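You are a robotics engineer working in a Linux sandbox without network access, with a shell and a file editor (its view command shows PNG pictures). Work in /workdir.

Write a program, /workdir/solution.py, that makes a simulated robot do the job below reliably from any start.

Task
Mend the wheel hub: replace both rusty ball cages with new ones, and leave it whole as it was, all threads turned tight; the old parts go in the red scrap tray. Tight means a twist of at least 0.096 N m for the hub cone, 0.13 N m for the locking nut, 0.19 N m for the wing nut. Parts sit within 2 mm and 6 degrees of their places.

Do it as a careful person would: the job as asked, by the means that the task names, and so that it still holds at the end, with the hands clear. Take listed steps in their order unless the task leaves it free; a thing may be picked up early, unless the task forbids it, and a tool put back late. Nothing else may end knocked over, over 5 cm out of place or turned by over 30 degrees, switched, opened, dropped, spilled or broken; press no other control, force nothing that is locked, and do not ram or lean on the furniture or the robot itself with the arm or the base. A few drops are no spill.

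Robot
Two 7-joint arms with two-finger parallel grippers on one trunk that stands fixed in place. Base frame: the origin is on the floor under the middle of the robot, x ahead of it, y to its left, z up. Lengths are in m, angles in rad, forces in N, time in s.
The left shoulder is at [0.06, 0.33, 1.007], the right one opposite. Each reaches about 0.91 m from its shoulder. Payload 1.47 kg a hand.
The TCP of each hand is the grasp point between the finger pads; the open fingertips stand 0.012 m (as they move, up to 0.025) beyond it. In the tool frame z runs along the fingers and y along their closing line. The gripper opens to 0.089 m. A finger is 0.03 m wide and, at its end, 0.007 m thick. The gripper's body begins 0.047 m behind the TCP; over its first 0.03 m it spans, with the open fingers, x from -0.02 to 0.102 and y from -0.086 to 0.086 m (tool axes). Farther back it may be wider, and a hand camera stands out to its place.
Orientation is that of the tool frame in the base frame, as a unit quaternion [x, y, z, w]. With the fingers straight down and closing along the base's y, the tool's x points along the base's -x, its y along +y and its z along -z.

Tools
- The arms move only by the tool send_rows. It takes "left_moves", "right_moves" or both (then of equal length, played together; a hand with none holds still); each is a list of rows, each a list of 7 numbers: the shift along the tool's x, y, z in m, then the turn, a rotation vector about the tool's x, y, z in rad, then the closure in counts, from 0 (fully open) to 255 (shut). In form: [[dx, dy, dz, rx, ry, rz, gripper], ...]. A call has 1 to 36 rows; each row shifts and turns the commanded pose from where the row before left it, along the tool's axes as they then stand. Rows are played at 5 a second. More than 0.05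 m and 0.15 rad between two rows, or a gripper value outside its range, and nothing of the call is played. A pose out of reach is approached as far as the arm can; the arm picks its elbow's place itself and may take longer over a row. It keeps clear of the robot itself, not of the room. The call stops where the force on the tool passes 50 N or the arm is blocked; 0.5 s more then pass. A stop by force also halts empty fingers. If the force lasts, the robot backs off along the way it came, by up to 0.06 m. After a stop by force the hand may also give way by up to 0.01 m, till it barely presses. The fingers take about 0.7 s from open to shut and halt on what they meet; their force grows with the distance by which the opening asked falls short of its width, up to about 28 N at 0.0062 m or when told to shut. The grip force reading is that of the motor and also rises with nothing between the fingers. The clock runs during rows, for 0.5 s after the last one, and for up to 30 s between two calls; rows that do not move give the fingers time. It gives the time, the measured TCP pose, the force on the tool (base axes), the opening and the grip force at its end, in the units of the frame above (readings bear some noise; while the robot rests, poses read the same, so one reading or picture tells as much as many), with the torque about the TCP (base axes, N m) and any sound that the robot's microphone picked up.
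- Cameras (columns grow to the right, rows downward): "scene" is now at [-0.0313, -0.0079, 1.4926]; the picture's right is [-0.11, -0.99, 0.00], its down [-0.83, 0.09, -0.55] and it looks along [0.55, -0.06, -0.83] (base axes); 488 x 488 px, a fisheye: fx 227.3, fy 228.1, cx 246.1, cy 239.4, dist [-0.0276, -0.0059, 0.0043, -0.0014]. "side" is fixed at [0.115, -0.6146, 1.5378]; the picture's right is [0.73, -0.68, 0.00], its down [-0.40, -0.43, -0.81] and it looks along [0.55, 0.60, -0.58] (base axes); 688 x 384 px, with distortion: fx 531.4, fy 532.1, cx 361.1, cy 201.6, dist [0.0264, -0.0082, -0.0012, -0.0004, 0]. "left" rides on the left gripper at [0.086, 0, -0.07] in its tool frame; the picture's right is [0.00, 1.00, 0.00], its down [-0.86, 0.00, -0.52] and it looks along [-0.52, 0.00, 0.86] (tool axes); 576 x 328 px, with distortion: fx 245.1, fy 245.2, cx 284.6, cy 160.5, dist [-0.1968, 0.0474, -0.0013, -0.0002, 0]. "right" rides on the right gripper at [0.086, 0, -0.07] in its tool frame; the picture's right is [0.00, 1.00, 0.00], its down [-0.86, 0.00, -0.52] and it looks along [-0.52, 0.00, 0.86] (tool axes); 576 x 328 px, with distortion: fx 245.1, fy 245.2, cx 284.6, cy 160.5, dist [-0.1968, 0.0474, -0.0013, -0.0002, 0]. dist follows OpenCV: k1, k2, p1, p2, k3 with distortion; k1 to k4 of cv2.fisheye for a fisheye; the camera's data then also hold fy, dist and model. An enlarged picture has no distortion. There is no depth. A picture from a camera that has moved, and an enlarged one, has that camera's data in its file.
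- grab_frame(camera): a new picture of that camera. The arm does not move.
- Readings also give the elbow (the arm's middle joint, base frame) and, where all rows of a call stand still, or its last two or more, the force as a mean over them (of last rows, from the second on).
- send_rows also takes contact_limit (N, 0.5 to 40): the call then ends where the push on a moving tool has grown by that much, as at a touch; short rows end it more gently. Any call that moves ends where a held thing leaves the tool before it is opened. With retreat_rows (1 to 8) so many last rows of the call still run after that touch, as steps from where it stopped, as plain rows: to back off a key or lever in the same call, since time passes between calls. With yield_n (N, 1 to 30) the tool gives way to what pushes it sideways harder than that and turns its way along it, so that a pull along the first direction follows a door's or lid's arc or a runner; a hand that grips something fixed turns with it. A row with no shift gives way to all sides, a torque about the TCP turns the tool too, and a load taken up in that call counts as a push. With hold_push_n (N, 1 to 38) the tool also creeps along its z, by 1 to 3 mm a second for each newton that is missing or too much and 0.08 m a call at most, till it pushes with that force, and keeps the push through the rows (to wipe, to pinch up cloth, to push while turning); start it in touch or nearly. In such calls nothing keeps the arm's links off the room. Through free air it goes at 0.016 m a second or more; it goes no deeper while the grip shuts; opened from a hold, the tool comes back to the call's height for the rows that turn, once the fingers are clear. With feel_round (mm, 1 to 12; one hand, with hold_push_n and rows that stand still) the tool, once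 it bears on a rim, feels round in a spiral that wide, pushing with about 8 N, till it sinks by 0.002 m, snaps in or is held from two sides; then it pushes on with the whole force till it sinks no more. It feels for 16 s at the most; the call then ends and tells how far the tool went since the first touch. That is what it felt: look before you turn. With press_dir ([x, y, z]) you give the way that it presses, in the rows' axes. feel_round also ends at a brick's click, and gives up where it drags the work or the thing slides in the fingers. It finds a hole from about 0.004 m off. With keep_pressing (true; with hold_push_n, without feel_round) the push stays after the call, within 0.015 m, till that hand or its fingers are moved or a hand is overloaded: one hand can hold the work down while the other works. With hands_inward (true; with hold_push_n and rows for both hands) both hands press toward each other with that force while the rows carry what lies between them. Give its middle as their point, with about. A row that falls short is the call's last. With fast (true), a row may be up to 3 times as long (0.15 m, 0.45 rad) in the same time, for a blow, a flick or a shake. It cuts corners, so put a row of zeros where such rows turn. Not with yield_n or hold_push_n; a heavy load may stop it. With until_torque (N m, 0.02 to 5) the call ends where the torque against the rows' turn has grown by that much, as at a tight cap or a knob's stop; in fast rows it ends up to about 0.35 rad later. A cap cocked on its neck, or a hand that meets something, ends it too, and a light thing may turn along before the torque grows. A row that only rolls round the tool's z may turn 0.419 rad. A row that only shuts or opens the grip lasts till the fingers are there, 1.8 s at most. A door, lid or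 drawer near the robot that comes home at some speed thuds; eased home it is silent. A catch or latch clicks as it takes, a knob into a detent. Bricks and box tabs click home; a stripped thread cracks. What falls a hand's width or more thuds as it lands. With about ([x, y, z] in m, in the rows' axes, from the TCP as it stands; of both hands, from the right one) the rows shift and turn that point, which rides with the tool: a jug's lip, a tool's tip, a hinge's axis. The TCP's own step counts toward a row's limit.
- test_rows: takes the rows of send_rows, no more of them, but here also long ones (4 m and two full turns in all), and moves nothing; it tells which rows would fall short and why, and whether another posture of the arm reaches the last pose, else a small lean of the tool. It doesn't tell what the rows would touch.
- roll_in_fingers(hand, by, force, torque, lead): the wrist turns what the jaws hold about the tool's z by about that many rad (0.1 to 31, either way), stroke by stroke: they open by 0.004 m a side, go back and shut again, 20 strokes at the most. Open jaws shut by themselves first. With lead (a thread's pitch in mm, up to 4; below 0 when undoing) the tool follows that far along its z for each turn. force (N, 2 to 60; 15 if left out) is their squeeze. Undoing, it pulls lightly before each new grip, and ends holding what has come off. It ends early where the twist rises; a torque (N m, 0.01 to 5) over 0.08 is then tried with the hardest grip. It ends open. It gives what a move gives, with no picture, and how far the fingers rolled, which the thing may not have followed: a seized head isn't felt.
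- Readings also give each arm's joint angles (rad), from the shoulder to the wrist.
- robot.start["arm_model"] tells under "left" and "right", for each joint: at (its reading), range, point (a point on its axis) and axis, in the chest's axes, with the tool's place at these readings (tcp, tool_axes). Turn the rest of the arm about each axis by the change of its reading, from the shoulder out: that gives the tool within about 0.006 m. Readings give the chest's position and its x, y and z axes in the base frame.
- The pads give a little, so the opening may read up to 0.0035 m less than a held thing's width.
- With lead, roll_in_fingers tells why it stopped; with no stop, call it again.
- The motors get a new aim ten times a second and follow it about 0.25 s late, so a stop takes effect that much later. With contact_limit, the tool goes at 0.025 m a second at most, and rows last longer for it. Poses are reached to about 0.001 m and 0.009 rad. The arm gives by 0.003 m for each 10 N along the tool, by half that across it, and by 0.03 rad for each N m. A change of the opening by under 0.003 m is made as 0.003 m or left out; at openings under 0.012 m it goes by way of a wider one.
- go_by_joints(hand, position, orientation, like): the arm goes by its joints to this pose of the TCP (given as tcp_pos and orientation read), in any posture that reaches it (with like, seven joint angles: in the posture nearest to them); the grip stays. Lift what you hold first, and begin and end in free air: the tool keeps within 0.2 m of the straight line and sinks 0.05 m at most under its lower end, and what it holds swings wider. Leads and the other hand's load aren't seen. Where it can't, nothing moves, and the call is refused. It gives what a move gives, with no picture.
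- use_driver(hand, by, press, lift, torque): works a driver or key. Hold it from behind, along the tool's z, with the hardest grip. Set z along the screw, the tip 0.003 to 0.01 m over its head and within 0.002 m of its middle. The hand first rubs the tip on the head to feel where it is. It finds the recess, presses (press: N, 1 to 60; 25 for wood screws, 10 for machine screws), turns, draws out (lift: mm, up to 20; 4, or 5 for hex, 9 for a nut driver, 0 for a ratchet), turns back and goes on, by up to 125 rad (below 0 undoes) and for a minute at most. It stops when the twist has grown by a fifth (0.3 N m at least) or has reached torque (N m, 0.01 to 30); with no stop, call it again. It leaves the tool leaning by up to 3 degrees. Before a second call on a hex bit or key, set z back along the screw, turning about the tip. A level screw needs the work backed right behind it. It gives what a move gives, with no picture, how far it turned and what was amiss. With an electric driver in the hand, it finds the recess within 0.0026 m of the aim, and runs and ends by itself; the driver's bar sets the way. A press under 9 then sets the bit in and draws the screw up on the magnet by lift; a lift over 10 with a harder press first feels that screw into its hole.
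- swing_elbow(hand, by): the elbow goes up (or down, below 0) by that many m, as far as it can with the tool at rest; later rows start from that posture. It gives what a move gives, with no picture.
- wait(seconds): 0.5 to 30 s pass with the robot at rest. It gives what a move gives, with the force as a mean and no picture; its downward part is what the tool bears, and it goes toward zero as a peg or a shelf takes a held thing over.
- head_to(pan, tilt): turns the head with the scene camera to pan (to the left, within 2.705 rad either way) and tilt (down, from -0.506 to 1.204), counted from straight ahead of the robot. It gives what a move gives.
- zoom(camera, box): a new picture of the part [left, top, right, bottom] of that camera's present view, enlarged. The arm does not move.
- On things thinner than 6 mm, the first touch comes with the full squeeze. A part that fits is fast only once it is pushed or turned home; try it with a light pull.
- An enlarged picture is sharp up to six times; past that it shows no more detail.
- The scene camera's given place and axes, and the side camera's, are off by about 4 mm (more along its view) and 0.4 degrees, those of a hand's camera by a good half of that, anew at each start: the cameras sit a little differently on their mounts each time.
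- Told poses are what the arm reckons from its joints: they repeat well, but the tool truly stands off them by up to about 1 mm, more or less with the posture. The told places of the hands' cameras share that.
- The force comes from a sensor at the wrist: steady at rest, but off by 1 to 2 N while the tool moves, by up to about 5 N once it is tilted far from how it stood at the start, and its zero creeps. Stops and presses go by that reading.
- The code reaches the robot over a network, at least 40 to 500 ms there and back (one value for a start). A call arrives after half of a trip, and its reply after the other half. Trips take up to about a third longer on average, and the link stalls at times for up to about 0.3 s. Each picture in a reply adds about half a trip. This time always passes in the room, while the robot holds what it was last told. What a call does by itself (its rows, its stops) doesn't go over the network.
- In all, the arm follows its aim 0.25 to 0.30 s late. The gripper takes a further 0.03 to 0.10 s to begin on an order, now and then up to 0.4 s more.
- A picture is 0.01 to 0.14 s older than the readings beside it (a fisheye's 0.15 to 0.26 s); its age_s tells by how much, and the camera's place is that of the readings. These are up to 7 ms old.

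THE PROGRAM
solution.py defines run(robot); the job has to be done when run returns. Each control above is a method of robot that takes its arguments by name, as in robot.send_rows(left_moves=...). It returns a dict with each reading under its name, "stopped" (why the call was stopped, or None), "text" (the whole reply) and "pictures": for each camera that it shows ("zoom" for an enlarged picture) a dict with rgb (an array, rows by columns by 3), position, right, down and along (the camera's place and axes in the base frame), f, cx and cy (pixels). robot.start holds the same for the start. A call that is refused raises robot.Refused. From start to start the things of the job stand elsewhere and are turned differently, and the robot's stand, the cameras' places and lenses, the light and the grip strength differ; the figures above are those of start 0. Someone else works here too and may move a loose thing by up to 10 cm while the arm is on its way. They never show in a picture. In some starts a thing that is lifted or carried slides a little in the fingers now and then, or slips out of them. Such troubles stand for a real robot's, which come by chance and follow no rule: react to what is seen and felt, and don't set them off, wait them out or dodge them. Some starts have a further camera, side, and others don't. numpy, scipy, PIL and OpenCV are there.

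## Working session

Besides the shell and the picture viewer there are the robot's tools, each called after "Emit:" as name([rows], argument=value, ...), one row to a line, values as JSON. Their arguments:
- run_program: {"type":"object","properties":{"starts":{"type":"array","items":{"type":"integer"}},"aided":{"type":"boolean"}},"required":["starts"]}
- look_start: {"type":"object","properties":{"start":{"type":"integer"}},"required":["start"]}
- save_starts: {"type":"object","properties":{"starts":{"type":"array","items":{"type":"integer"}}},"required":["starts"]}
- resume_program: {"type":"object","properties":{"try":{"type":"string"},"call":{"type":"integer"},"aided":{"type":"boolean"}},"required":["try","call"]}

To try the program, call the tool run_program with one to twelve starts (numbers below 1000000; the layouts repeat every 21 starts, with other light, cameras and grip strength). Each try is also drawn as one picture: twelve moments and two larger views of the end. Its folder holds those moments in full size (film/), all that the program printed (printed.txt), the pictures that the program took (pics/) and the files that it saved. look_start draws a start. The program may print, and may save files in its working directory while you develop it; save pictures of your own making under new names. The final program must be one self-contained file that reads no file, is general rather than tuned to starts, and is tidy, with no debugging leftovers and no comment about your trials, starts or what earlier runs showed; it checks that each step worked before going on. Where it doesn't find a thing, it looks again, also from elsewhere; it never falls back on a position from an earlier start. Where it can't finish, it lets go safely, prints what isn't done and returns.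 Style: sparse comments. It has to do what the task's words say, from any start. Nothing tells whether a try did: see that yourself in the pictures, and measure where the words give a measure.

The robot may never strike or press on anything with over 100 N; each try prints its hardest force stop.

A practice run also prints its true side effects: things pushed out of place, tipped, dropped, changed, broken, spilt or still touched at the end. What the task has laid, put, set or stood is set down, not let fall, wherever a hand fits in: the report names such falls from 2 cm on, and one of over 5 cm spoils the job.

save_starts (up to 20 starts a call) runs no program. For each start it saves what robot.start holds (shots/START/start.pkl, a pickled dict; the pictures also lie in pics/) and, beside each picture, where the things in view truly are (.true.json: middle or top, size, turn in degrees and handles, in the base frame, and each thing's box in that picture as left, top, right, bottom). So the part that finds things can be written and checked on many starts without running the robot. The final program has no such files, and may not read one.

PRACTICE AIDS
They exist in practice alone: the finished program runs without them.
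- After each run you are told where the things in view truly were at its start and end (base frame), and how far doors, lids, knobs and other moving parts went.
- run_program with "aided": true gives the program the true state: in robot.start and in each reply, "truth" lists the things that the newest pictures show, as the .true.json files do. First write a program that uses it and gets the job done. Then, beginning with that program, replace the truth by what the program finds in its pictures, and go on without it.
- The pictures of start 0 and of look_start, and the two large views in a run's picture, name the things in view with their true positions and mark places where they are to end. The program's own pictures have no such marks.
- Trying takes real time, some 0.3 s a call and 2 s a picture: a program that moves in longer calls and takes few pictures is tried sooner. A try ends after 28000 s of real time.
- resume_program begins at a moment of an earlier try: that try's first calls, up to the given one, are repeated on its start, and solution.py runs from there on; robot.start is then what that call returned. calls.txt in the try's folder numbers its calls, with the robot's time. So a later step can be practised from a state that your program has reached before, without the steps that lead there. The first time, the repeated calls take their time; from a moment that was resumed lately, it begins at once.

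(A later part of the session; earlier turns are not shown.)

Emit:
run_program(starts=[21,22,26,27,28,29,31,34,35,41], aided=true)

```text
start 21: the program ran to its end; ended at 858 s after 391 calls; force stops 0; side effects: none; picture: runs/027_start21/film.png
truly, at the start (base frame, m): new ball cage middle [0.545, 0.0, 0.774], turned -90.0 degrees; hub shell middle [0.65, 0.15, 0.85], turned -90.0 degrees; new ball cage middle [0.545, -0.06, 0.774], turned -90.0 degrees; dust shield middle [0.65, 0.15, 0.898], turned -90.0 degrees; locking nut middle [0.65, 0.15, 0.909], turned -90.0 degrees; wing nut middle [0.65, 0.15, 0.925], turned -90.0 degrees; red scrap tray top [0.653, -0.016, 0.763], turned -19.0 degrees
truly, at the end (base frame, m): new ball cage middle [0.65, 0.15, 0.814], turned -91.0 degrees; hub shell middle [0.65, 0.15, 0.85], turned -90.0 degrees; new ball cage middle [0.65, 0.15, 0.886], turned -94.0 degrees; dust shield middle [0.65, 0.15, 0.898], turned -93.0 degrees; hub cone middle [0.65, 0.15, 0.894], turned -5.0 degrees; locking nut middle [0.65, 0.15, 0.909], turned 109.0 degrees; wing nut middle [0.65, 0.15, 0.925], turned 73.0 degrees; rusty ball cage middle [0.632, -0.01, 0.766], turned -118.0 degrees; rusty ball cage middle [0.677, -0.025, 0.766], turned -103.0 degrees; red scrap tray top [0.653, -0.016, 0.763], turned -19.0 degrees; hub board middle [0.61, 0.15, 0.767], turned -90.0 degrees; axle jig middle [0.65, 0.15, 0.848], turned -90.0 degrees; spare pedal middle [0.53, -0.556, 0.761], turned -4.0 degrees; red scrap tray middle [0.653, -0.016, 0.771], turned -19.0 degrees
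truly, parts that move: pliers handle turns from -6 (shut) to 32 (open) degrees: -0 at the start, -0 to -0 on the way, -0 at the end; fourth length of chain turns from -100 (shut) to 100 (open) degrees: 0 at the start, 0 to 0 on the way, 0 at the end; fifth length of chain turns from -100 (shut) to 100 (open) degrees: -0 at the start, -0 to -0 on the way, -0 at the end; third length of chain turns from -100 (shut) to 100 (open) degrees: -0 at the start, -0 to -0 on the way, -0 at the end; sixth length of chain turns from -100 (shut) to 100 (open) degrees: -0 at the start, -0 to -0 on the way, -0 at the end; derailleur cage turns from 0 (shut) to 70 (open) degrees: -0 at the start, -0 to -0 on the way, -0 at the end; second length of chain turns from -100 (shut) to 100 (open) degrees: -0 at the start, -0 to -0 on the way, -0 at the end
The hub is mended.

turns ['-0.01', '-0.03', '-0.01'] calls 391 pics 33 dy -1.5 0.5 q7 -2.90 2.71 time 858 real 1564

start 22: the program ran to its end; ended at 959 s after 404 calls; force stops 0; side effects: none; picture: runs/027_start22/film.png
truly, at the start (base frame, m): new ball cage middle [0.545, 0.1, 0.774], turned -90.0 degrees; hub shell middle [0.65, 0.25, 0.85], turned -90.0 degrees; new ball cage middle [0.545, 0.04, 0.774], turned -90.0 degrees; dust shield middle [0.65, 0.25, 0.898], turned -90.0 degrees; locking nut middle [0.65, 0.25, 0.909], turned -90.0 degrees; wing nut middle [0.65, 0.25, 0.925], turned -90.0 degrees; red scrap tray top [0.642, 0.066, 0.763], turned 98.0 degrees; axle jig middle [0.65, 0.25, 0.848], turned -90.0 degrees; hub board middle [0.61, 0.25, 0.767], turned -90.0 degrees; red scrap tray middle [0.642, 0.066, 0.771], turned 98.0 degrees
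truly, at the end (base frame, m): new ball cage middle [0.65, 0.25, 0.886], turned -89.0 degrees; hub shell middle [0.651, 0.25, 0.85], turned -99.0 degrees; new ball cage middle [0.65, 0.25, 0.814], turned -90.0 degrees; dust shield middle [0.65, 0.25, 0.898], turned -91.0 degrees; hub cone middle [0.65, 0.25, 0.894], turned 4.0 degrees; locking nut middle [0.65, 0.25, 0.909], turned 122.0 degrees; wing nut middle [0.65, 0.25, 0.925], turned 79.0 degrees; rusty ball cage middle [0.64, 0.089, 0.766], turned -111.0 degrees; rusty ball cage middle [0.647, 0.043, 0.766], turned -106.0 degrees; red scrap tray top [0.642, 0.066, 0.763], turned 98.0 degrees; hub board middle [0.61, 0.25, 0.767], turned -90.0 degrees; axle jig middle [0.65, 0.25, 0.848], turned -90.0 degrees; spare pedal middle [0.53, -0.456, 0.761], turned -4.0 degrees; spare pedal platform middle [0.526, -0.511, 0.761], turned to 0.0 degrees (shut 0.0, open 360.0)
truly, parts that move: spare pedal platform turns from 0 (shut) to 360 (open) degrees: 0 at the start, 0 to 0 on the way, 0 at the end; pliers handle turns from -6 (shut) to 32 (open) degrees: -0 at the start, -0 to -0 on the way, -0 at the end; fourth length of chain turns from -100 (shut) to 100 (open) degrees: 0 at the start, 0 to 0 on the way, 0 at the end; fifth length of chain turns from -100 (shut) to 100 (open) degrees: -0 at the start, -0 to -0 on the way, -0 at the end; third length of chain turns from -100 (shut) to 100 (open) degrees: -0 at the start, -0 to -0 on the way, -0 at the end; derailleur cage turns from 0 (shut) to 70 (open) degrees: -0 at the start, -0 to -0 on the way, -0 at the end; second length of chain turns from -100 (shut) to 100 (open) degrees: -0 at the start, -0 to -0 on the way, -0 at the end
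The hub is mended.
 509 ** MOVED hub shell [-34.7 278.3 36.6] [-70.7 322.3 36.6] -64.0 0 hand [-35.7 277.5 30.8]
 512 ** MOVED hub shell [-70.7 322.3 36.6] [-81.7 335.3 36.6] -65.0 0 hand [-36.3 278.5 0.8]
 513 < grip hub shell False place [-36.3 277.7 0.0] undone 0.00 err [3.6 0.2] true [('[-81.7 335.3 36.6]', -65.0, 0)]
 518 > search hub shell
turns ['-0.01', '-0.02', '-0.02'] calls 404 pics 36 dy -1.4 0.6 q7 -3.03 2.67 time 958 real 1689

start 26: the program ran to its end; ended at 966 s after 393 calls; force stops 0; side effects: none; picture: runs/027_start26/film.png
truly, at the start (base frame, m): new ball cage middle [0.495, -0.05, 0.774], turned -90.0 degrees; hub shell middle [0.6, 0.1, 0.85], turned -90.0 degrees; new ball cage middle [0.495, -0.11, 0.774], turned -90.0 degrees; dust shield middle [0.6, 0.1, 0.898], turned -90.0 degrees; locking nut middle [0.6, 0.1, 0.909], turned -90.0 degrees; wing nut middle [0.6, 0.1, 0.925], turned -90.0 degrees; red scrap tray top [0.615, -0.13, 0.763], turned -90.0 degrees
truly, at the end (base frame, m): new ball cage middle [0.6, 0.1, 0.886], turned -93.0 degrees; hub shell middle [0.6, 0.099, 0.85], turned -96.0 degrees; new ball cage middle [0.6, 0.1, 0.814], turned -91.0 degrees; dust shield middle [0.601, 0.1, 0.898], turned -96.0 degrees; locking nut middle [0.6, 0.1, 0.909], turned 110.0 degrees; wing nut middle [0.6, 0.1, 0.925], turned 68.0 degrees; rusty ball cage middle [0.617, -0.109, 0.766], turned -119.0 degrees; rusty ball cage middle [0.617, -0.154, 0.766], turned -109.0 degrees; red scrap tray top [0.615, -0.13, 0.763], turned -90.0 degrees; hub board middle [0.56, 0.1, 0.767], turned -90.0 degrees; axle jig middle [0.6, 0.1, 0.848], turned -90.0 degrees; spare pedal middle [0.479, -0.606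, 0.761], turned -4.0 degrees
truly, parts that move: pliers handle turns from -6 (shut) to 32 (open) degrees: -0 at the start, -0 to -0 on the way, -0 at the end; fourth length of chain turns from -100 (shut) to 100 (open) degrees: 0 at the start, 0 to 0 on the way, 0 at the end; fifth length of chain turns from -100 (shut) to 100 (open) degrees: -0 at the start, -0 to -0 on the way, -0 at the end; third length of chain turns from -100 (shut) to 100 (open) degrees: -0 at the start, -0 to -0 on the way, -0 at the end; sixth length of chain turns from -100 (shut) to 100 (open) degrees: -0 at the start, -0 to -0 on the way, -0 at the end; second length of chain turns from -100 (shut) to 100 (open) degrees: -0 at the start, -0 to -0 on the way, -0 at the end; derailleur cage turns from 0 (shut) to 70 (open) degrees: -0 at the start, -0 to -0 on the way, -0 at the end; nineteenth length of chain turns from -100 (shut) to 100 (open) degrees: 0 at the start, 0 to 0 on the way, 0 at the end
The hub is mended.
 516 ** MOVED hub shell [-35.6 278.7 35.9] [-58.6 329.7 35.9] -58.0 0 hand [-34.8 279.5 29.9]
 518 ** MOVED hub shell [-58.6 329.7 35.9] [-75.6 366.7 35.9] -55.0 0 hand [-34.8 279.5 -0.3]
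 520 < grip hub shell False place [-35.3 279.6 0.0] undone 0.00 err [2.  0.1] true [('[-75.6 366.7 35.9]', -55.0, 0)]
 525 > search hub shell
turns ['-0.01', '-0.01', '-0.01'] calls 393 pics 36 dy -1.6 0.6 q7 -2.97 2.68 time 966 real 1717

start 27: the program ran to its end; ended at 1010 s after 393 calls; force stops 0; side effects: none; picture: runs/027_start27/film.png
truly, at the start (base frame, m): new ball cage middle [0.595, 0.0, 0.774], turned -90.0 degrees; hub shell middle [0.7, 0.15, 0.85], turned -90.0 degrees; new ball cage middle [0.595, -0.06, 0.774], turned -90.0 degrees; dust shield middle [0.7, 0.15, 0.898], turned -90.0 degrees; wing nut middle [0.7, 0.15, 0.925], turned -90.0 degrees; red scrap tray top [0.715, -0.08, 0.763], turned -90.0 degrees
truly, at the end (base frame, m): new ball cage middle [0.7, 0.15, 0.886], turned -92.0 degrees; hub shell middle [0.7, 0.151, 0.85], turned -91.0 degrees; new ball cage middle [0.7, 0.15, 0.814], turned -90.0 degrees; dust shield middle [0.7, 0.15, 0.898], turned -95.0 degrees; hub cone middle [0.7, 0.15, 0.894], turned -4.0 degrees; locking nut middle [0.7, 0.15, 0.909], turned 106.0 degrees; wing nut middle [0.7, 0.15, 0.925], turned 76.0 degrees; rusty ball cage middle [0.713, -0.061, 0.766], turned -118.0 degrees; rusty ball cage middle [0.715, -0.106, 0.766], turned -109.0 degrees; red scrap tray top [0.715, -0.08, 0.763], turned -90.0 degrees; hub board middle [0.66, 0.15, 0.767], turned -90.0 degrees; axle jig middle [0.7, 0.15, 0.848], turned -90.0 degrees
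truly, parts that move: pliers handle turns from -6 (shut) to 32 (open) degrees: -0 at the start, -0 to -0 on the way, -0 at the end; fourth length of chain turns from -100 (shut) to 100 (open) degrees: 0 at the start, 0 to 0 on the way, 0 at the end; fifth length of chain turns from -100 (shut) to 100 (open) degrees: -0 at the start, -0 to -0 on the way, -0 at the end; third length of chain turns from -100 (shut) to 100 (open) degrees: -0 at the start, -0 to -0 on the way, -0 at the end; sixth length of chain turns from -100 (shut) to 100 (open) degrees: -0 at the start, -0 to -0 on the way, -0 at the end; seventh length of chain turns from -100 (shut) to 100 (open) degrees: 0 at the start, 0 to 0 on the way, 0 at the end; second length of chain turns from -100 (shut) to 100 (open) degrees: -0 at the start, -0 to -0 on the way, -0 at the end; derailleur cage turns from 0 (shut) to 70 (open) degrees: -0 at the start, -0 to -0 on the way, -0 at the end
The hub is mended.

turns ['-0.01', '-0.04', '-0.00'] calls 393 pics 33 dy -1.0 0.9 q7 -2.94 2.63 time 1010 real 1790

start 28: the program ran to its end; ended at 932 s after 386 calls; force stops 0; side effects: none; picture: runs/027_start28/film.png
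truly, at the start (base frame, m): new ball cage middle [0.545, 0.0, 0.774], turned -90.0 degrees; hub shell middle [0.65, 0.15, 0.85], turned -90.0 degrees; new ball cage middle [0.545, -0.06, 0.774], turned -90.0 degrees; dust shield middle [0.65, 0.15, 0.898], turned -90.0 degrees; locking nut middle [0.65, 0.15, 0.909], turned -90.0 degrees; wing nut middle [0.65, 0.15, 0.925], turned -90.0 degrees; red scrap tray top [0.665, -0.08, 0.763], turned -90.0 degrees
truly, at the end (base frame, m): new ball cage middle [0.65, 0.15, 0.886], turned -92.0 degrees; hub shell middle [0.65, 0.149, 0.85], turned -90.0 degrees; new ball cage middle [0.65, 0.15, 0.814], turned -91.0 degrees; dust shield middle [0.65, 0.149, 0.898], turned -92.0 degrees; hub cone middle [0.65, 0.15, 0.894], turned -5.0 degrees; locking nut middle [0.65, 0.15, 0.909], turned 114.0 degrees; wing nut middle [0.65, 0.15, 0.925], turned 72.0 degrees; rusty ball cage middle [0.664, -0.061, 0.766], turned -121.0 degrees; rusty ball cage middle [0.665, -0.106, 0.766], turned -109.0 degrees; red scrap tray top [0.665, -0.08, 0.763], turned -90.0 degrees; hub board middle [0.61, 0.15, 0.767], turned -90.0 degrees; axle jig middle [0.65, 0.15, 0.848], turned -90.0 degrees; spare pedal middle [0.53, -0.556, 0.761], turned -4.0 degrees
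truly, parts that move: pliers handle turns from -6 (shut) to 32 (open) degrees: -0 at the start, -0 to -0 on the way, -0 at the end; fourth length of chain turns from -100 (shut) to 100 (open) degrees: 0 at the start, 0 to 0 on the way, 0 at the end; fifth length of chain turns from -100 (shut) to 100 (open) degrees: -0 at the start, -0 to -0 on the way, -0 at the end; third length of chain turns from -100 (shut) to 100 (open) degrees: -0 at the start, -0 to -0 on the way, -0 at the end; sixth length of chain turns from -100 (shut) to 100 (open) degrees: -0 at the start, -0 to -0 on the way, -0 at the end; seventh length of chain turns from -100 (shut) to 100 (open) degrees: 0 at the start, 0 to 0 on the way, 0 at the end; derailleur cage turns from 0 (shut) to 70 (open) degrees: -0 at the start, -0 to -0 on the way, -0 at the end; second length of chain turns from -100 (shut) to 100 (open) degrees: -0 at the start, -0 to -0 on the way, -0 at the end
The hub is mended.
 248 ** SLIDE locking nut [-0.1  0.4 -1.9] tilt 0 w 0.0168 at [-114.1 -0.4 20.0]
turns ['-0.01', '-0.01', '-0.01'] calls 386 pics 33 dy -1.5 0.5 q7 -2.98 2.65 time 932 real 1697

start 29: the program ran to its end; ended at 901 s after 420 calls; force stops 0; side effects: none; picture: runs/027_start29/film.png
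truly, at the start (base frame, m): new ball cage middle [0.545, 0.05, 0.774], turned -90.0 degrees; hub shell middle [0.65, 0.2, 0.85], turned -90.0 degrees; new ball cage middle [0.545, -0.01, 0.774], turned -90.0 degrees; dust shield middle [0.65, 0.2, 0.898], turned -90.0 degrees; locking nut middle [0.65, 0.2, 0.909], turned -90.0 degrees; wing nut middle [0.65, 0.2, 0.925], turned -90.0 degrees; rusty ball cage middle [0.65, 0.2, 0.886], turned -90.0 degrees; red scrap tray top [0.665, -0.03, 0.763], turned -90.0 degrees; hub board middle [0.61, 0.2, 0.767], turned -90.0 degrees; axle jig middle [0.65, 0.2, 0.848], turned -90.0 degrees
truly, at the end (base frame, m): new ball cage middle [0.65, 0.2, 0.886], turned -89.0 degrees; hub shell middle [0.65, 0.2, 0.85], turned -89.0 degrees; new ball cage middle [0.65, 0.2, 0.814], turned -90.0 degrees; dust shield middle [0.651, 0.2, 0.898], turned -91.0 degrees; hub cone middle [0.65, 0.2, 0.894], turned 0.0 degrees; locking nut middle [0.65, 0.2, 0.909], turned 113.0 degrees; wing nut middle [0.65, 0.2, 0.925], turned 78.0 degrees; rusty ball cage middle [0.668, -0.008, 0.766], turned -117.0 degrees; rusty ball cage middle [0.667, -0.051, 0.766], turned -77.0 degrees; red scrap tray top [0.666, -0.032, 0.763], turned -90.0 degrees; hub board middle [0.61, 0.2, 0.767], turned -90.0 degrees; axle jig middle [0.65, 0.2, 0.848], turned -90.0 degrees; spare pedal middle [0.53, -0.506, 0.761], turned -4.0 degrees; spare pedal platform middle [0.526, -0.561, 0.761], turned to 0.0 degrees (shut 0.0, open 360.0)
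truly, parts that move: spare pedal platform turns from 0 (shut) to 360 (open) degrees: 0 at the start, 0 to 0 on the way, 0 at the end; pliers handle turns from -6 (shut) to 32 (open) degrees: -0 at the start, -0 to -0 on the way, -0 at the end; fourth length of chain turns from -100 (shut) to 100 (open) degrees: 0 at the start, 0 to 0 on the way, 0 at the end; fifth length of chain turns from -100 (shut) to 100 (open) degrees: -0 at the start, -0 to -0 on the way, -0 at the end; third length of chain turns from -100 (shut) to 100 (open) degrees: -0 at the start, -0 to -0 on the way, -0 at the end; sixth length of chain turns from -100 (shut) to 100 (open) degrees: -0 at the start, -0 to -0 on the way, -0 at the end; derailleur cage turns from 0 (shut) to 70 (open) degrees: -0 at the start, -0 to -0 on the way, -0 at the end; second length of chain turns from -100 (shut) to 100 (open) degrees: -0 at the start, -0 to -0 on the way, -0 at the end
The hub is mended.
 237 ** SLIDE locking nut [ 0.4 -0.4 -2.3] tilt 0 w 0.0167 at [-114.8 0.3 19.8]
 355      . 13  [9.9 -125.2 204.3] yaw 2.58 w0.0 F [-2.0, 2.6, -0.6] Tz -0.19 q [ 0.4  0.2 -0.   2.3  0.1 -0.4 -0.1] ez 1.28 stopped in row 5 (left hand): the held thing left the tool; the comman hear
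 355 ** SLIPPED in scrap upper rusty cage [9.9 -125.2 204.3]
 360 > search upper rusty cage
 516 ** SLIDE hub shell [2.7 0.2 1.9] tilt 3 w 0.05 at [0.9 -0.4 204.7]
turns ['-0.01', '-0.03', '-0.01'] calls 420 pics 41 dy -1.4 0.6 q7 -3.04 2.60 time 901 real 1616

start 31: the program ran to its end; ended at 999 s after 399 calls; force stops 0; side effects: none; picture: runs/027_start31/film.png
truly, at the start (base frame, m): new ball cage middle [0.595, -0.05, 0.774], turned -90.0 degrees; hub shell middle [0.7, 0.1, 0.85], turned -90.0 degrees; new ball cage middle [0.595, -0.11, 0.774], turned -90.0 degrees; dust shield middle [0.7, 0.1, 0.898], turned -90.0 degrees; locking nut middle [0.7, 0.1, 0.909], turned -90.0 degrees; wing nut middle [0.7, 0.1, 0.925], turned -90.0 degrees; rusty ball cage middle [0.7, 0.1, 0.886], turned -90.0 degrees; red scrap tray top [0.715, -0.13, 0.763], turned -90.0 degrees
truly, at the end (base frame, m): new ball cage middle [0.7, 0.1, 0.886], turned -91.0 degrees; hub shell middle [0.7, 0.099, 0.85], turned -91.0 degrees; new ball cage middle [0.7, 0.1, 0.814], turned -91.0 degrees; dust shield middle [0.7, 0.1, 0.898], turned -95.0 degrees; hub cone middle [0.7, 0.1, 0.894], turned -7.0 degrees; locking nut middle [0.7, 0.1, 0.909], turned 101.0 degrees; wing nut middle [0.7, 0.1, 0.925], turned 77.0 degrees; rusty ball cage middle [0.716, -0.108, 0.766], turned -117.0 degrees; rusty ball cage middle [0.717, -0.153, 0.766], turned -108.0 degrees; red scrap tray top [0.715, -0.13, 0.763], turned -90.0 degrees; hub board middle [0.66, 0.1, 0.767], turned -90.0 degrees; axle jig middle [0.7, 0.1, 0.848], turned -90.0 degrees
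truly, parts that move: pliers handle turns from -6 (shut) to 32 (open) degrees: -0 at the start, -0 to -0 on the way, -0 at the end; fourth length of chain turns from -100 (shut) to 100 (open) degrees: 0 at the start, 0 to 0 on the way, 0 at the end; fifth length of chain turns from -100 (shut) to 100 (open) degrees: -0 at the start, -0 to -0 on the way, -0 at the end; third length of chain turns from -100 (shut) to 100 (open) degrees: -0 at the start, -0 to -0 on the way, -0 at the end; sixth length of chain turns from -100 (shut) to 100 (open) degrees: -0 at the start, -0 to -0 on the way, -0 at the end; second length of chain turns from -100 (shut) to 100 (open) degrees: -0 at the start, -0 to -0 on the way, -0 at the end; derailleur cage turns from 0 (shut) to 70 (open) degrees: -0 at the start, -0 to -0 on the way, -0 at the end
The hub is mended.

turns ['-0.02', '-0.05', '0.01'] calls 399 pics 34 dy -1.2 0.7 q7 -2.72 2.78 time 999 real 1746

start 34: the program ran to its end; ended at 898 s after 397 calls; force stops 0; side effects: none; picture: runs/027_start34/film.png
truly, at the start (base frame, m): new ball cage middle [0.545, 0.0, 0.774], turned -90.0 degrees; hub shell middle [0.65, 0.15, 0.85], turned -90.0 degrees; new ball cage middle [0.545, -0.06, 0.774], turned -90.0 degrees; dust shield middle [0.65, 0.15, 0.898], turned -90.0 degrees; locking nut middle [0.65, 0.15, 0.909], turned -90.0 degrees; wing nut middle [0.65, 0.15, 0.925], turned -90.0 degrees; red scrap tray top [0.665, -0.08, 0.763], turned -90.0 degrees
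truly, at the end (base frame, m): new ball cage middle [0.65, 0.15, 0.886], turned -94.0 degrees; hub shell middle [0.65, 0.15, 0.85], turned -90.0 degrees; new ball cage middle [0.65, 0.149, 0.814], turned -92.0 degrees; dust shield middle [0.65, 0.15, 0.898], turned -87.0 degrees; hub cone middle [0.65, 0.15, 0.894], turned -5.0 degrees; locking nut middle [0.65, 0.15, 0.909], turned 110.0 degrees; wing nut middle [0.65, 0.15, 0.925], turned 74.0 degrees; rusty ball cage middle [0.661, -0.061, 0.766], turned -120.0 degrees; rusty ball cage middle [0.664, -0.106, 0.766], turned -109.0 degrees; red scrap tray top [0.665, -0.08, 0.763], turned -90.0 degrees; hub board middle [0.61, 0.15, 0.767], turned -90.0 degrees; axle jig middle [0.65, 0.15, 0.848], turned -90.0 degrees; spare pedal middle [0.53, -0.556, 0.761], turned -4.0 degrees
truly, parts that move: pliers handle turns from -6 (shut) to 32 (open) degrees: -0 at the start, -0 to -0 on the way, -0 at the end; fourth length of chain turns from -100 (shut) to 100 (open) degrees: 0 at the start, 0 to 0 on the way, 0 at the end; fifth length of chain turns from -100 (shut) to 100 (open) degrees: -0 at the start, -0 to -0 on the way, -0 at the end; third length of chain turns from -100 (shut) to 100 (open) degrees: -0 at the start, -0 to -0 on the way, -0 at the end; sixth length of chain turns from -100 (shut) to 100 (open) degrees: -0 at the start, -0 to -0 on the way, -0 at the end; seventh length of chain turns from -100 (shut) to 100 (open) degrees: 0 at the start, 0 to 0 on the way, 0 at the end; derailleur cage turns from 0 (shut) to 70 (open) degrees: -0 at the start, -0 to -0 on the way, -0 at the end; second length of chain turns from -100 (shut) to 100 (open) degrees: -0 at the start, -0 to -0 on the way, -0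 at the end
The hub is mended.

turns ['-0.01', '-0.03', '-0.01'] calls 397 pics 33 dy -1.5 0.5 q7 -2.96 2.67 time 898 real 1642

start 35: the program ran to its end; ended at 894 s after 394 calls; force stops 0; side effects: none; picture: runs/027_start35/film.png
truly, at the start (base frame, m): new ball cage middle [0.545, 0.05, 0.774], turned -90.0 degrees; hub shell middle [0.65, 0.2, 0.85], turned -90.0 degrees; new ball cage middle [0.545, -0.01, 0.774], turned -90.0 degrees; dust shield middle [0.65, 0.2, 0.898], turned -90.0 degrees; locking nut middle [0.65, 0.2, 0.909], turned -90.0 degrees; wing nut middle [0.65, 0.2, 0.925], turned -90.0 degrees; red scrap tray top [0.665, -0.03, 0.763], turned -90.0 degrees
truly, at the end (base frame, m): new ball cage middle [0.65, 0.2, 0.886], turned -89.0 degrees; hub shell middle [0.65, 0.2, 0.85], turned -123.0 degrees; new ball cage middle [0.65, 0.2, 0.814], turned -90.0 degrees; dust shield middle [0.65, 0.199, 0.898], turned -94.0 degrees; hub cone middle [0.65, 0.2, 0.894], turned 0.0 degrees; locking nut middle [0.65, 0.2, 0.909], turned 118.0 degrees; wing nut middle [0.65, 0.2, 0.925], turned 81.0 degrees; rusty ball cage middle [0.665, -0.007, 0.766], turned -118.0 degrees; rusty ball cage middle [0.666, -0.053, 0.766], turned -109.0 degrees; red scrap tray top [0.665, -0.03, 0.763], turned -90.0 degrees; hub board middle [0.61, 0.2, 0.767], turned -90.0 degrees; axle jig middle [0.65, 0.2, 0.848], turned -90.0 degrees; spare pedal middle [0.53, -0.505, 0.761], turned -4.0 degrees; spare pedal platform middle [0.526, -0.561, 0.761], turned to 0.0 degrees (shut 0.0, open 360.0)
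truly, parts that move: spare pedal platform turns from 0 (shut) to 360 (open) degrees: 0 at the start, 0 to 0 on the way, 0 at the end; pliers handle turns from -6 (shut) to 32 (open) degrees: -0 at the start, -0 to -0 on the way, -0 at the end; fourth length of chain turns from -100 (shut) to 100 (open) degrees: 0 at the start, 0 to 0 on the way, 0 at the end; fifth length of chain turns from -100 (shut) to 100 (open) degrees: -0 at the start, -0 to -0 on the way, -0 at the end; third length of chain turns from -100 (shut) to 100 (open) degrees: -0 at the start, -0 to -0 on the way, -0 at the end; sixth length of chain turns from -100 (shut) to 100 (open) degrees: -0 at the start, -0 to -0 on the way, -0 at the end; derailleur cage turns from 0 (shut) to 70 (open) degrees: -0 at the start, -0 to -0 on the way, -0 at the end; second length of chain turns from -100 (shut) to 100 (open) degrees: -0 at the start, -0 to -0 on the way, -0 at the end
The hub is mended.
 471 ** MOVED hub shell [-34.2 280.4 36.6] [-87.2 285.4 36.6] -64.0 1 hand [-34.1 280.7 30.2]
 478 > search hub shell
turns ['-0.01', '-0.02', '0.00'] calls 394 pics 36 dy -1.4 0.6 q7 -2.98 2.67 time 894 real 1591

start 41: the program ran to its end; ended at 894 s after 385 calls; force stops 0; side effects: none; picture: runs/027_start41/film.png
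truly, at the start (base frame, m): new ball cage middle [0.595, -0.05, 0.774], turned -90.0 degrees; hub shell middle [0.7, 0.1, 0.85], turned -90.0 degrees; new ball cage middle [0.595, -0.11, 0.774], turned -90.0 degrees; dust shield middle [0.7, 0.1, 0.898], turned -90.0 degrees; locking nut middle [0.7, 0.1, 0.909], turned -90.0 degrees; wing nut middle [0.7, 0.1, 0.925], turned -90.0 degrees; red scrap tray top [0.715, -0.13, 0.763], turned -90.0 degrees
truly, at the end (base frame, m): new ball cage middle [0.7, 0.1, 0.886], turned -91.0 degrees; hub shell middle [0.7, 0.099, 0.85], turned -90.0 degrees; new ball cage middle [0.7, 0.1, 0.814], turned -91.0 degrees; dust shield middle [0.701, 0.1, 0.898], turned -93.0 degrees; hub cone middle [0.7, 0.1, 0.894], turned -9.0 degrees; locking nut middle [0.7, 0.1, 0.909], turned 123.0 degrees; wing nut middle [0.7, 0.1, 0.925], turned 72.0 degrees; rusty ball cage middle [0.71, -0.109, 0.766], turned -117.0 degrees; rusty ball cage middle [0.713, -0.153, 0.766], turned -108.0 degrees; red scrap tray top [0.715, -0.13, 0.763], turned -90.0 degrees; hub board middle [0.66, 0.1, 0.767], turned -90.0 degrees; axle jig middle [0.7, 0.1, 0.848], turned -90.0 degrees
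truly, parts that move: pliers handle turns from -6 (shut) to 32 (open) degrees: -0 at the start, -0 to -0 on the way, -0 at the end; fourth length of chain turns from -100 (shut) to 100 (open) degrees: 0 at the start, 0 to 0 on the way, 0 at the end; fifth length of chain turns from -100 (shut) to 100 (open) degrees: -0 at the start, -0 to -0 on the way, -0 at the end; third length of chain turns from -100 (shut) to 100 (open) degrees: -0 at the start, -0 to -0 on the way, -0 at the end; sixth length of chain turns from -100 (shut) to 100 (open) degrees: -0 at the start, -0 to -0 on the way, -0 at the end; seventh length of chain turns from -100 (shut) to 100 (open) degrees: 0 at the start, 0 to 0 on the way, 0 at the end; second length of chain turns from -100 (shut) to 100 (open) degrees: -0 at the start, -0 to -0 on the way, -0 at the end; derailleur cage turns from 0 (shut) to 70 (open) degrees: -0 at the start, -0 to -0 on the way, -0 at the end
The hub is mended.

turns ['-0.02', '0.02', '-0.00'] calls 385 pics 33 dy -0.9 0.8 q7 -2.81 2.75 time 894 real 1563
```

```bash
cd /workdir; awk '$1>=344 && $1<=400' runs/027_start29/log.txt | sed 's/ q \[[^]]*\] ez [0-9.]*//' | cut -c1-250 | head -48; echo; awk '$1>=228 && $1<=245' runs/027_start29/log.txt | sed 's/ q \[[^]]*\] ez [0-9.]*//' | cut -c1-170;  awk '$1>=508 && $1<=535' runs/027_start29/log.txt | sed 's/ q \[[^]]*\] ez [0-9.]*//' | cut -c1-170
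```

```text
 344      . 3  [-0.3 0.4 128.9] yaw 2.92 w29.2 F [-2.9, 2.1, -0.7] Tz -0.19 
 345      . 3  [-0.3 -0.9 129.0] yaw 2.92 w29.2 F [-2.9, 2.2, -0.7] Tz -0.21 
 347      . 3  [-0.4 0.3 129.0] yaw 2.92 w29.2 F [-2.9, 2.2, -0.9] Tz -0.2 
 349      . 8 contact=2 [-0.0 0.0 125.0] yaw 2.92 w29.2 F [-2.9, 2.1, -0.1] Tz -0.2 stopped in row 7 (left hand): the force on the tool changed by as much
 349 > grip upper rusty cage
 350      . 1  [0.1 0.0 125.5] yaw 2.92 w25.2 F [-3.1, 2.2, 1.4] Tz -0.21 
 350 < grip upper rusty cage True place None undone 0.00 err None true [('[0.1 -0.1 127.4]', -90.0, 0)]
 354    in hand upper rusty cage [ 0.1 -0.6  3.3] tilt 0
 354      . 17 contact=10 [-0.0 -0.6 205.1] yaw 2.92 w25.2 F [-2.7, 2.3, -1.0] Tz -0.22 
 354 < take upper rusty cage True place None undone 0.00 err None true [('[0.1 -1.1 208.4]', -90.0, 0)]
 354 > scrap upper rusty cage
 355      . 13  [9.9 -125.2 204.3] yaw 2.58 w0.0 F [-2.0, 2.6, -0.6] Tz -0.19 stopped in row 5 (left hand): the held thing left the tool; the comman heard: thud
 355 ** SLIPPED in scrap upper rusty cage [9.9 -125.2 204.3]
 355 > count_scrap 
 355 > find_tray 
 360      . 19  [-13.0 -230.0 205.1] yaw -0.04 w88.7 F [0.1, -0.1, -0.2] Tz 0.02 
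 360    picture 19 left
 360 < find_tray   
 360    picture 20 zoom
 360    match 0.13 [-22.6 -172.3 4.0] yaw 0.0
 360    match 0.13 [-22.6 -172.3 4.0] yaw 0.0
 360 < count_scrap  0 
 360 > search upper rusty cage
 362      . 5  [-20.8 -128.3 205.8] yaw 0.10 w88.7 F [0.3, -0.4, 0.2] Tz 0.01 
 362    picture 21 zoom
 362    match 0.93 [-29.7 -136.6 0.0] yaw 0.0
 362 > confirm upper rusty cage
 365      . 7  [-30.0 -136.7 43.6] yaw 0.11 w50.0 F [0.2, -0.1, -0.2] Tz 0.0 
 365    picture 22 zoom
 365    match 0.92 [-28.9 -136.8 0.0] yaw 0.0
 365 < confirm upper rusty cage True place [-30.9 -137.9 0.0] undone 0.00 err None true [('[-31.9 -138.1 3.4]', -5.0, 0)]
 365 < search upper rusty cage  place [-30.9 -137.9 0.0] undone 0.00 err None true [('[-31.9 -138.1 3.4]', -5.0, 0)]
 365 > pick upper rusty cage
 365 > confirm upper rusty cage
 366      . 3  [-31.2 -138.1 43.7] yaw 0.45 w50.0 F [0.3, -0.1, -0.2] Tz 0.02 
 366    picture 23 zoom
 366    match 0.92 [-29.9 -135.9 0.0] yaw 0.0
 366 < confirm upper rusty cage True place [-31.3 -137.7 0.0] undone 0.00 err None true [('[-31.9 -138.1 3.4]', -5.0, 0)]
 366 > reach 
 368      . 3  [-31.2 -138.6 30.0] yaw 0.45 w40.0 F [0.1, 0.1, -0.1] Tz 0.01 
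 370      . 10 contact=4 [-30.4 -138.2 24.6] yaw 0.45 w40.0 F [-0.1, 0.3, 1.0] Tz 0.01 stopped in row 5 (left hand): the force on the tool changed by as much
 370 < reach  False 
 371      . 3  [-31.4 -137.8 63.5] yaw 0.45 w40.0 F [0.1, -0.2, -0.4] Tz 0.0 
 371 > confirm upper rusty cage
 372      . 3  [-31.8 -137.3 44.3] yaw 0.45 w50.0 F [0.1, -0.3, -0.4] Tz 0.0 
 372    picture 24 zoom
 372    match 0.92 [-29.5 -135.9 0.0] yaw 0.0
 372 < confirm upper rusty cage True place [-30.9 -137.7 0.0] undone 0.00 err None true [('[-31.9 -138.1 3.4]', -5.0, 0)]

 229      . 15  [0.2 0.2 154.3] yaw 5.79 w17.3 F [0.1, -0.1, -0.4] Tz 0.01 
 229 < unscrew locking nut  place None undone 6.56 err None true [('[0.1 -0.1 158.4]', 122.0, 0)]
 232    in hand locking nut [ 0.2 -0.   4.3] tilt 0
 232      . 11 contact=10 [-0.1 0.9 205.1] yaw 5.79 w17.3 F [0.2, 0.0, -0.6] Tz 0.01 
 232 < take locking nut True place None undone 6.56 err None true [('[0.1 0.9 209.4]', 122.0, 0)]
 232 > set_down locking nut
 237 ** SLIDE locking nut [ 0.4 -0.4 -2.3] tilt 0 w 0.0167 at [-114.8 0.3 19.8]
 237      . 25  [-114.8 0.3 19.8] yaw 0.28 w16.7 F [-0.1, 0.0, -0.2] Tz 0.02 
 240      . 22 contact=3 [-115.3 0.2 -0.6] yaw 0.28 w16.7 F [-0.2, -0.1, 0.0] Tz 0.02 stopped in row 13 (left hand): the force on the tool changed by as muc
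 242      . 3  [-115.9 -0.6 39.7] yaw 0.28 w29.2 F [-0.4, -0.1, -0.5] Tz 0.02 
 243      . 4  [-115.3 0.3 48.0] yaw 0.28 w49.1 F [-0.2, 0.1, -0.5] Tz 0.01 
 243    picture 14 zoom
 243    match 0.96 [-114.3 1.6 0.0] yaw 0.3
 243 < set_down locking nut  place [-115.3 0.2 0.0] undone 6.56 err [1.4 1.1] true [('[-115.9 -0.1 4.4]', 166.0, 0)]
 243 < strip locking nut  place [-115.3 0.2 0.0] undone 6.56 err [1.4 1.1] true [('[-115.9 -0.1 4.4]', 166.0, 0)]
 243 === STEP 5 take off the dust shield call 112 axle [649.9 200.1] 0.7586000999449303
 243 > strip dust shield
 243 > free_spot 
 509      . 10 contact=4 [-35.3 280.8 1.3] yaw 0.77 w65.2 F [-1.8, -0.7, -0.1] Tz -0.05 
 509 < reach  True 
 509 > grip hub shell
 511      . 1  [-35.5 281.0 1.5] yaw 0.77 w50.0 F [-2.1, -0.7, 2.2] Tz -0.07 
 511 < grip hub shell True place [-34.8 280.9 0.0] undone 0.00 err [2.7 1. ] true [('[-34.9 280.9 36.4]', -62.0, 0)]
 512    in hand hub shell [ 0.4 -0.5 36.9] tilt 0
 512      . 3  [-36.3 281.4 29.5] yaw 0.77 w50.0 F [-2.0, -0.7, -1.1] Tz -0.07 
 512 < pick hub shell  place None undone 0.00 err [2.7 1. ] true [('[-35.9 280.9 66.4]', -62.0, 0)]
 512 > slide_on hub shell
 516 ** SLIDE hub shell [2.7 0.2 1.9] tilt 3 w 0.05 at [0.9 -0.4 204.7]
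 516      . 14  [0.9 -0.4 204.7] yaw 0.28 w50.0 F [-1.5, 0.9, -1.1] Tz -0.1 
 517      . 2 contact=4 [0.8 -0.1 197.4] yaw 0.28 w50.0 F [-1.8, 0.5, -0.9] Tz -0.09 
 518      . 4 contact=3 [0.7 0.3 181.4] yaw 0.28 w50.0 F [-1.9, 0.5, -0.9] Tz -0.08 
 520      . 3  [-0.0 -0.1 181.9] yaw 0.28 w50.0 F [-2.0, 0.5, -1.1] Tz -0.09 
 527      . 36 contact=3.5 [0.1 0.5 64.8] yaw 0.28 w50.0 F [-1.8, 0.4, -0.8] Tz -0.08 
 529      . 19 contact=3.5 [-0.1 0.3 59.2] yaw 0.28 w50.0 F [-1.3, 0.4, 0.2] Tz -0.09 stopped in row 6 (left hand): the force on the tool changed by as much
 529 < slide_on hub shell True place None undone 0.00 err [2.7 1. ] true [('[-0.9 -0.1 92.4]', -89.0, 3)]
 531      . 3  [-0.1 0.6 99.0] yaw 0.29 w64.4 F [-2.1, 0.5, -0.3] Tz -0.1 
 531 < fit hub shell  place None undone 0.00 err [2.7 1. ] true [('[0.1 -0.1 91.4]', -89.0, 0)]
 531 === STEP 12 fit the new upper cage call 241 axle [649.9 200.1] 0.7586000999449303
 531 > fit new upper cage
 531 > pick new upper cage
 531 > confirm new upper cage
 534      . 14  [-106.0 -149.4 56.3] yaw 0.28 w49.7 F [0.3, 0.2, 0.3] Tz 0.01 
 534    picture 36 zoom
 534    match 0.56 [-103.3 -148.5 12.0] yaw 0.0
 534 < confirm new upper cage True place [-105.1 -150.0 12.0] undone 0.00 err None true [('[-104.9 -150.1 15.4]', -90.0, 0), ('[0.1 -0.1 55.4]', -90.0, 0)]
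 534 > reach 
```

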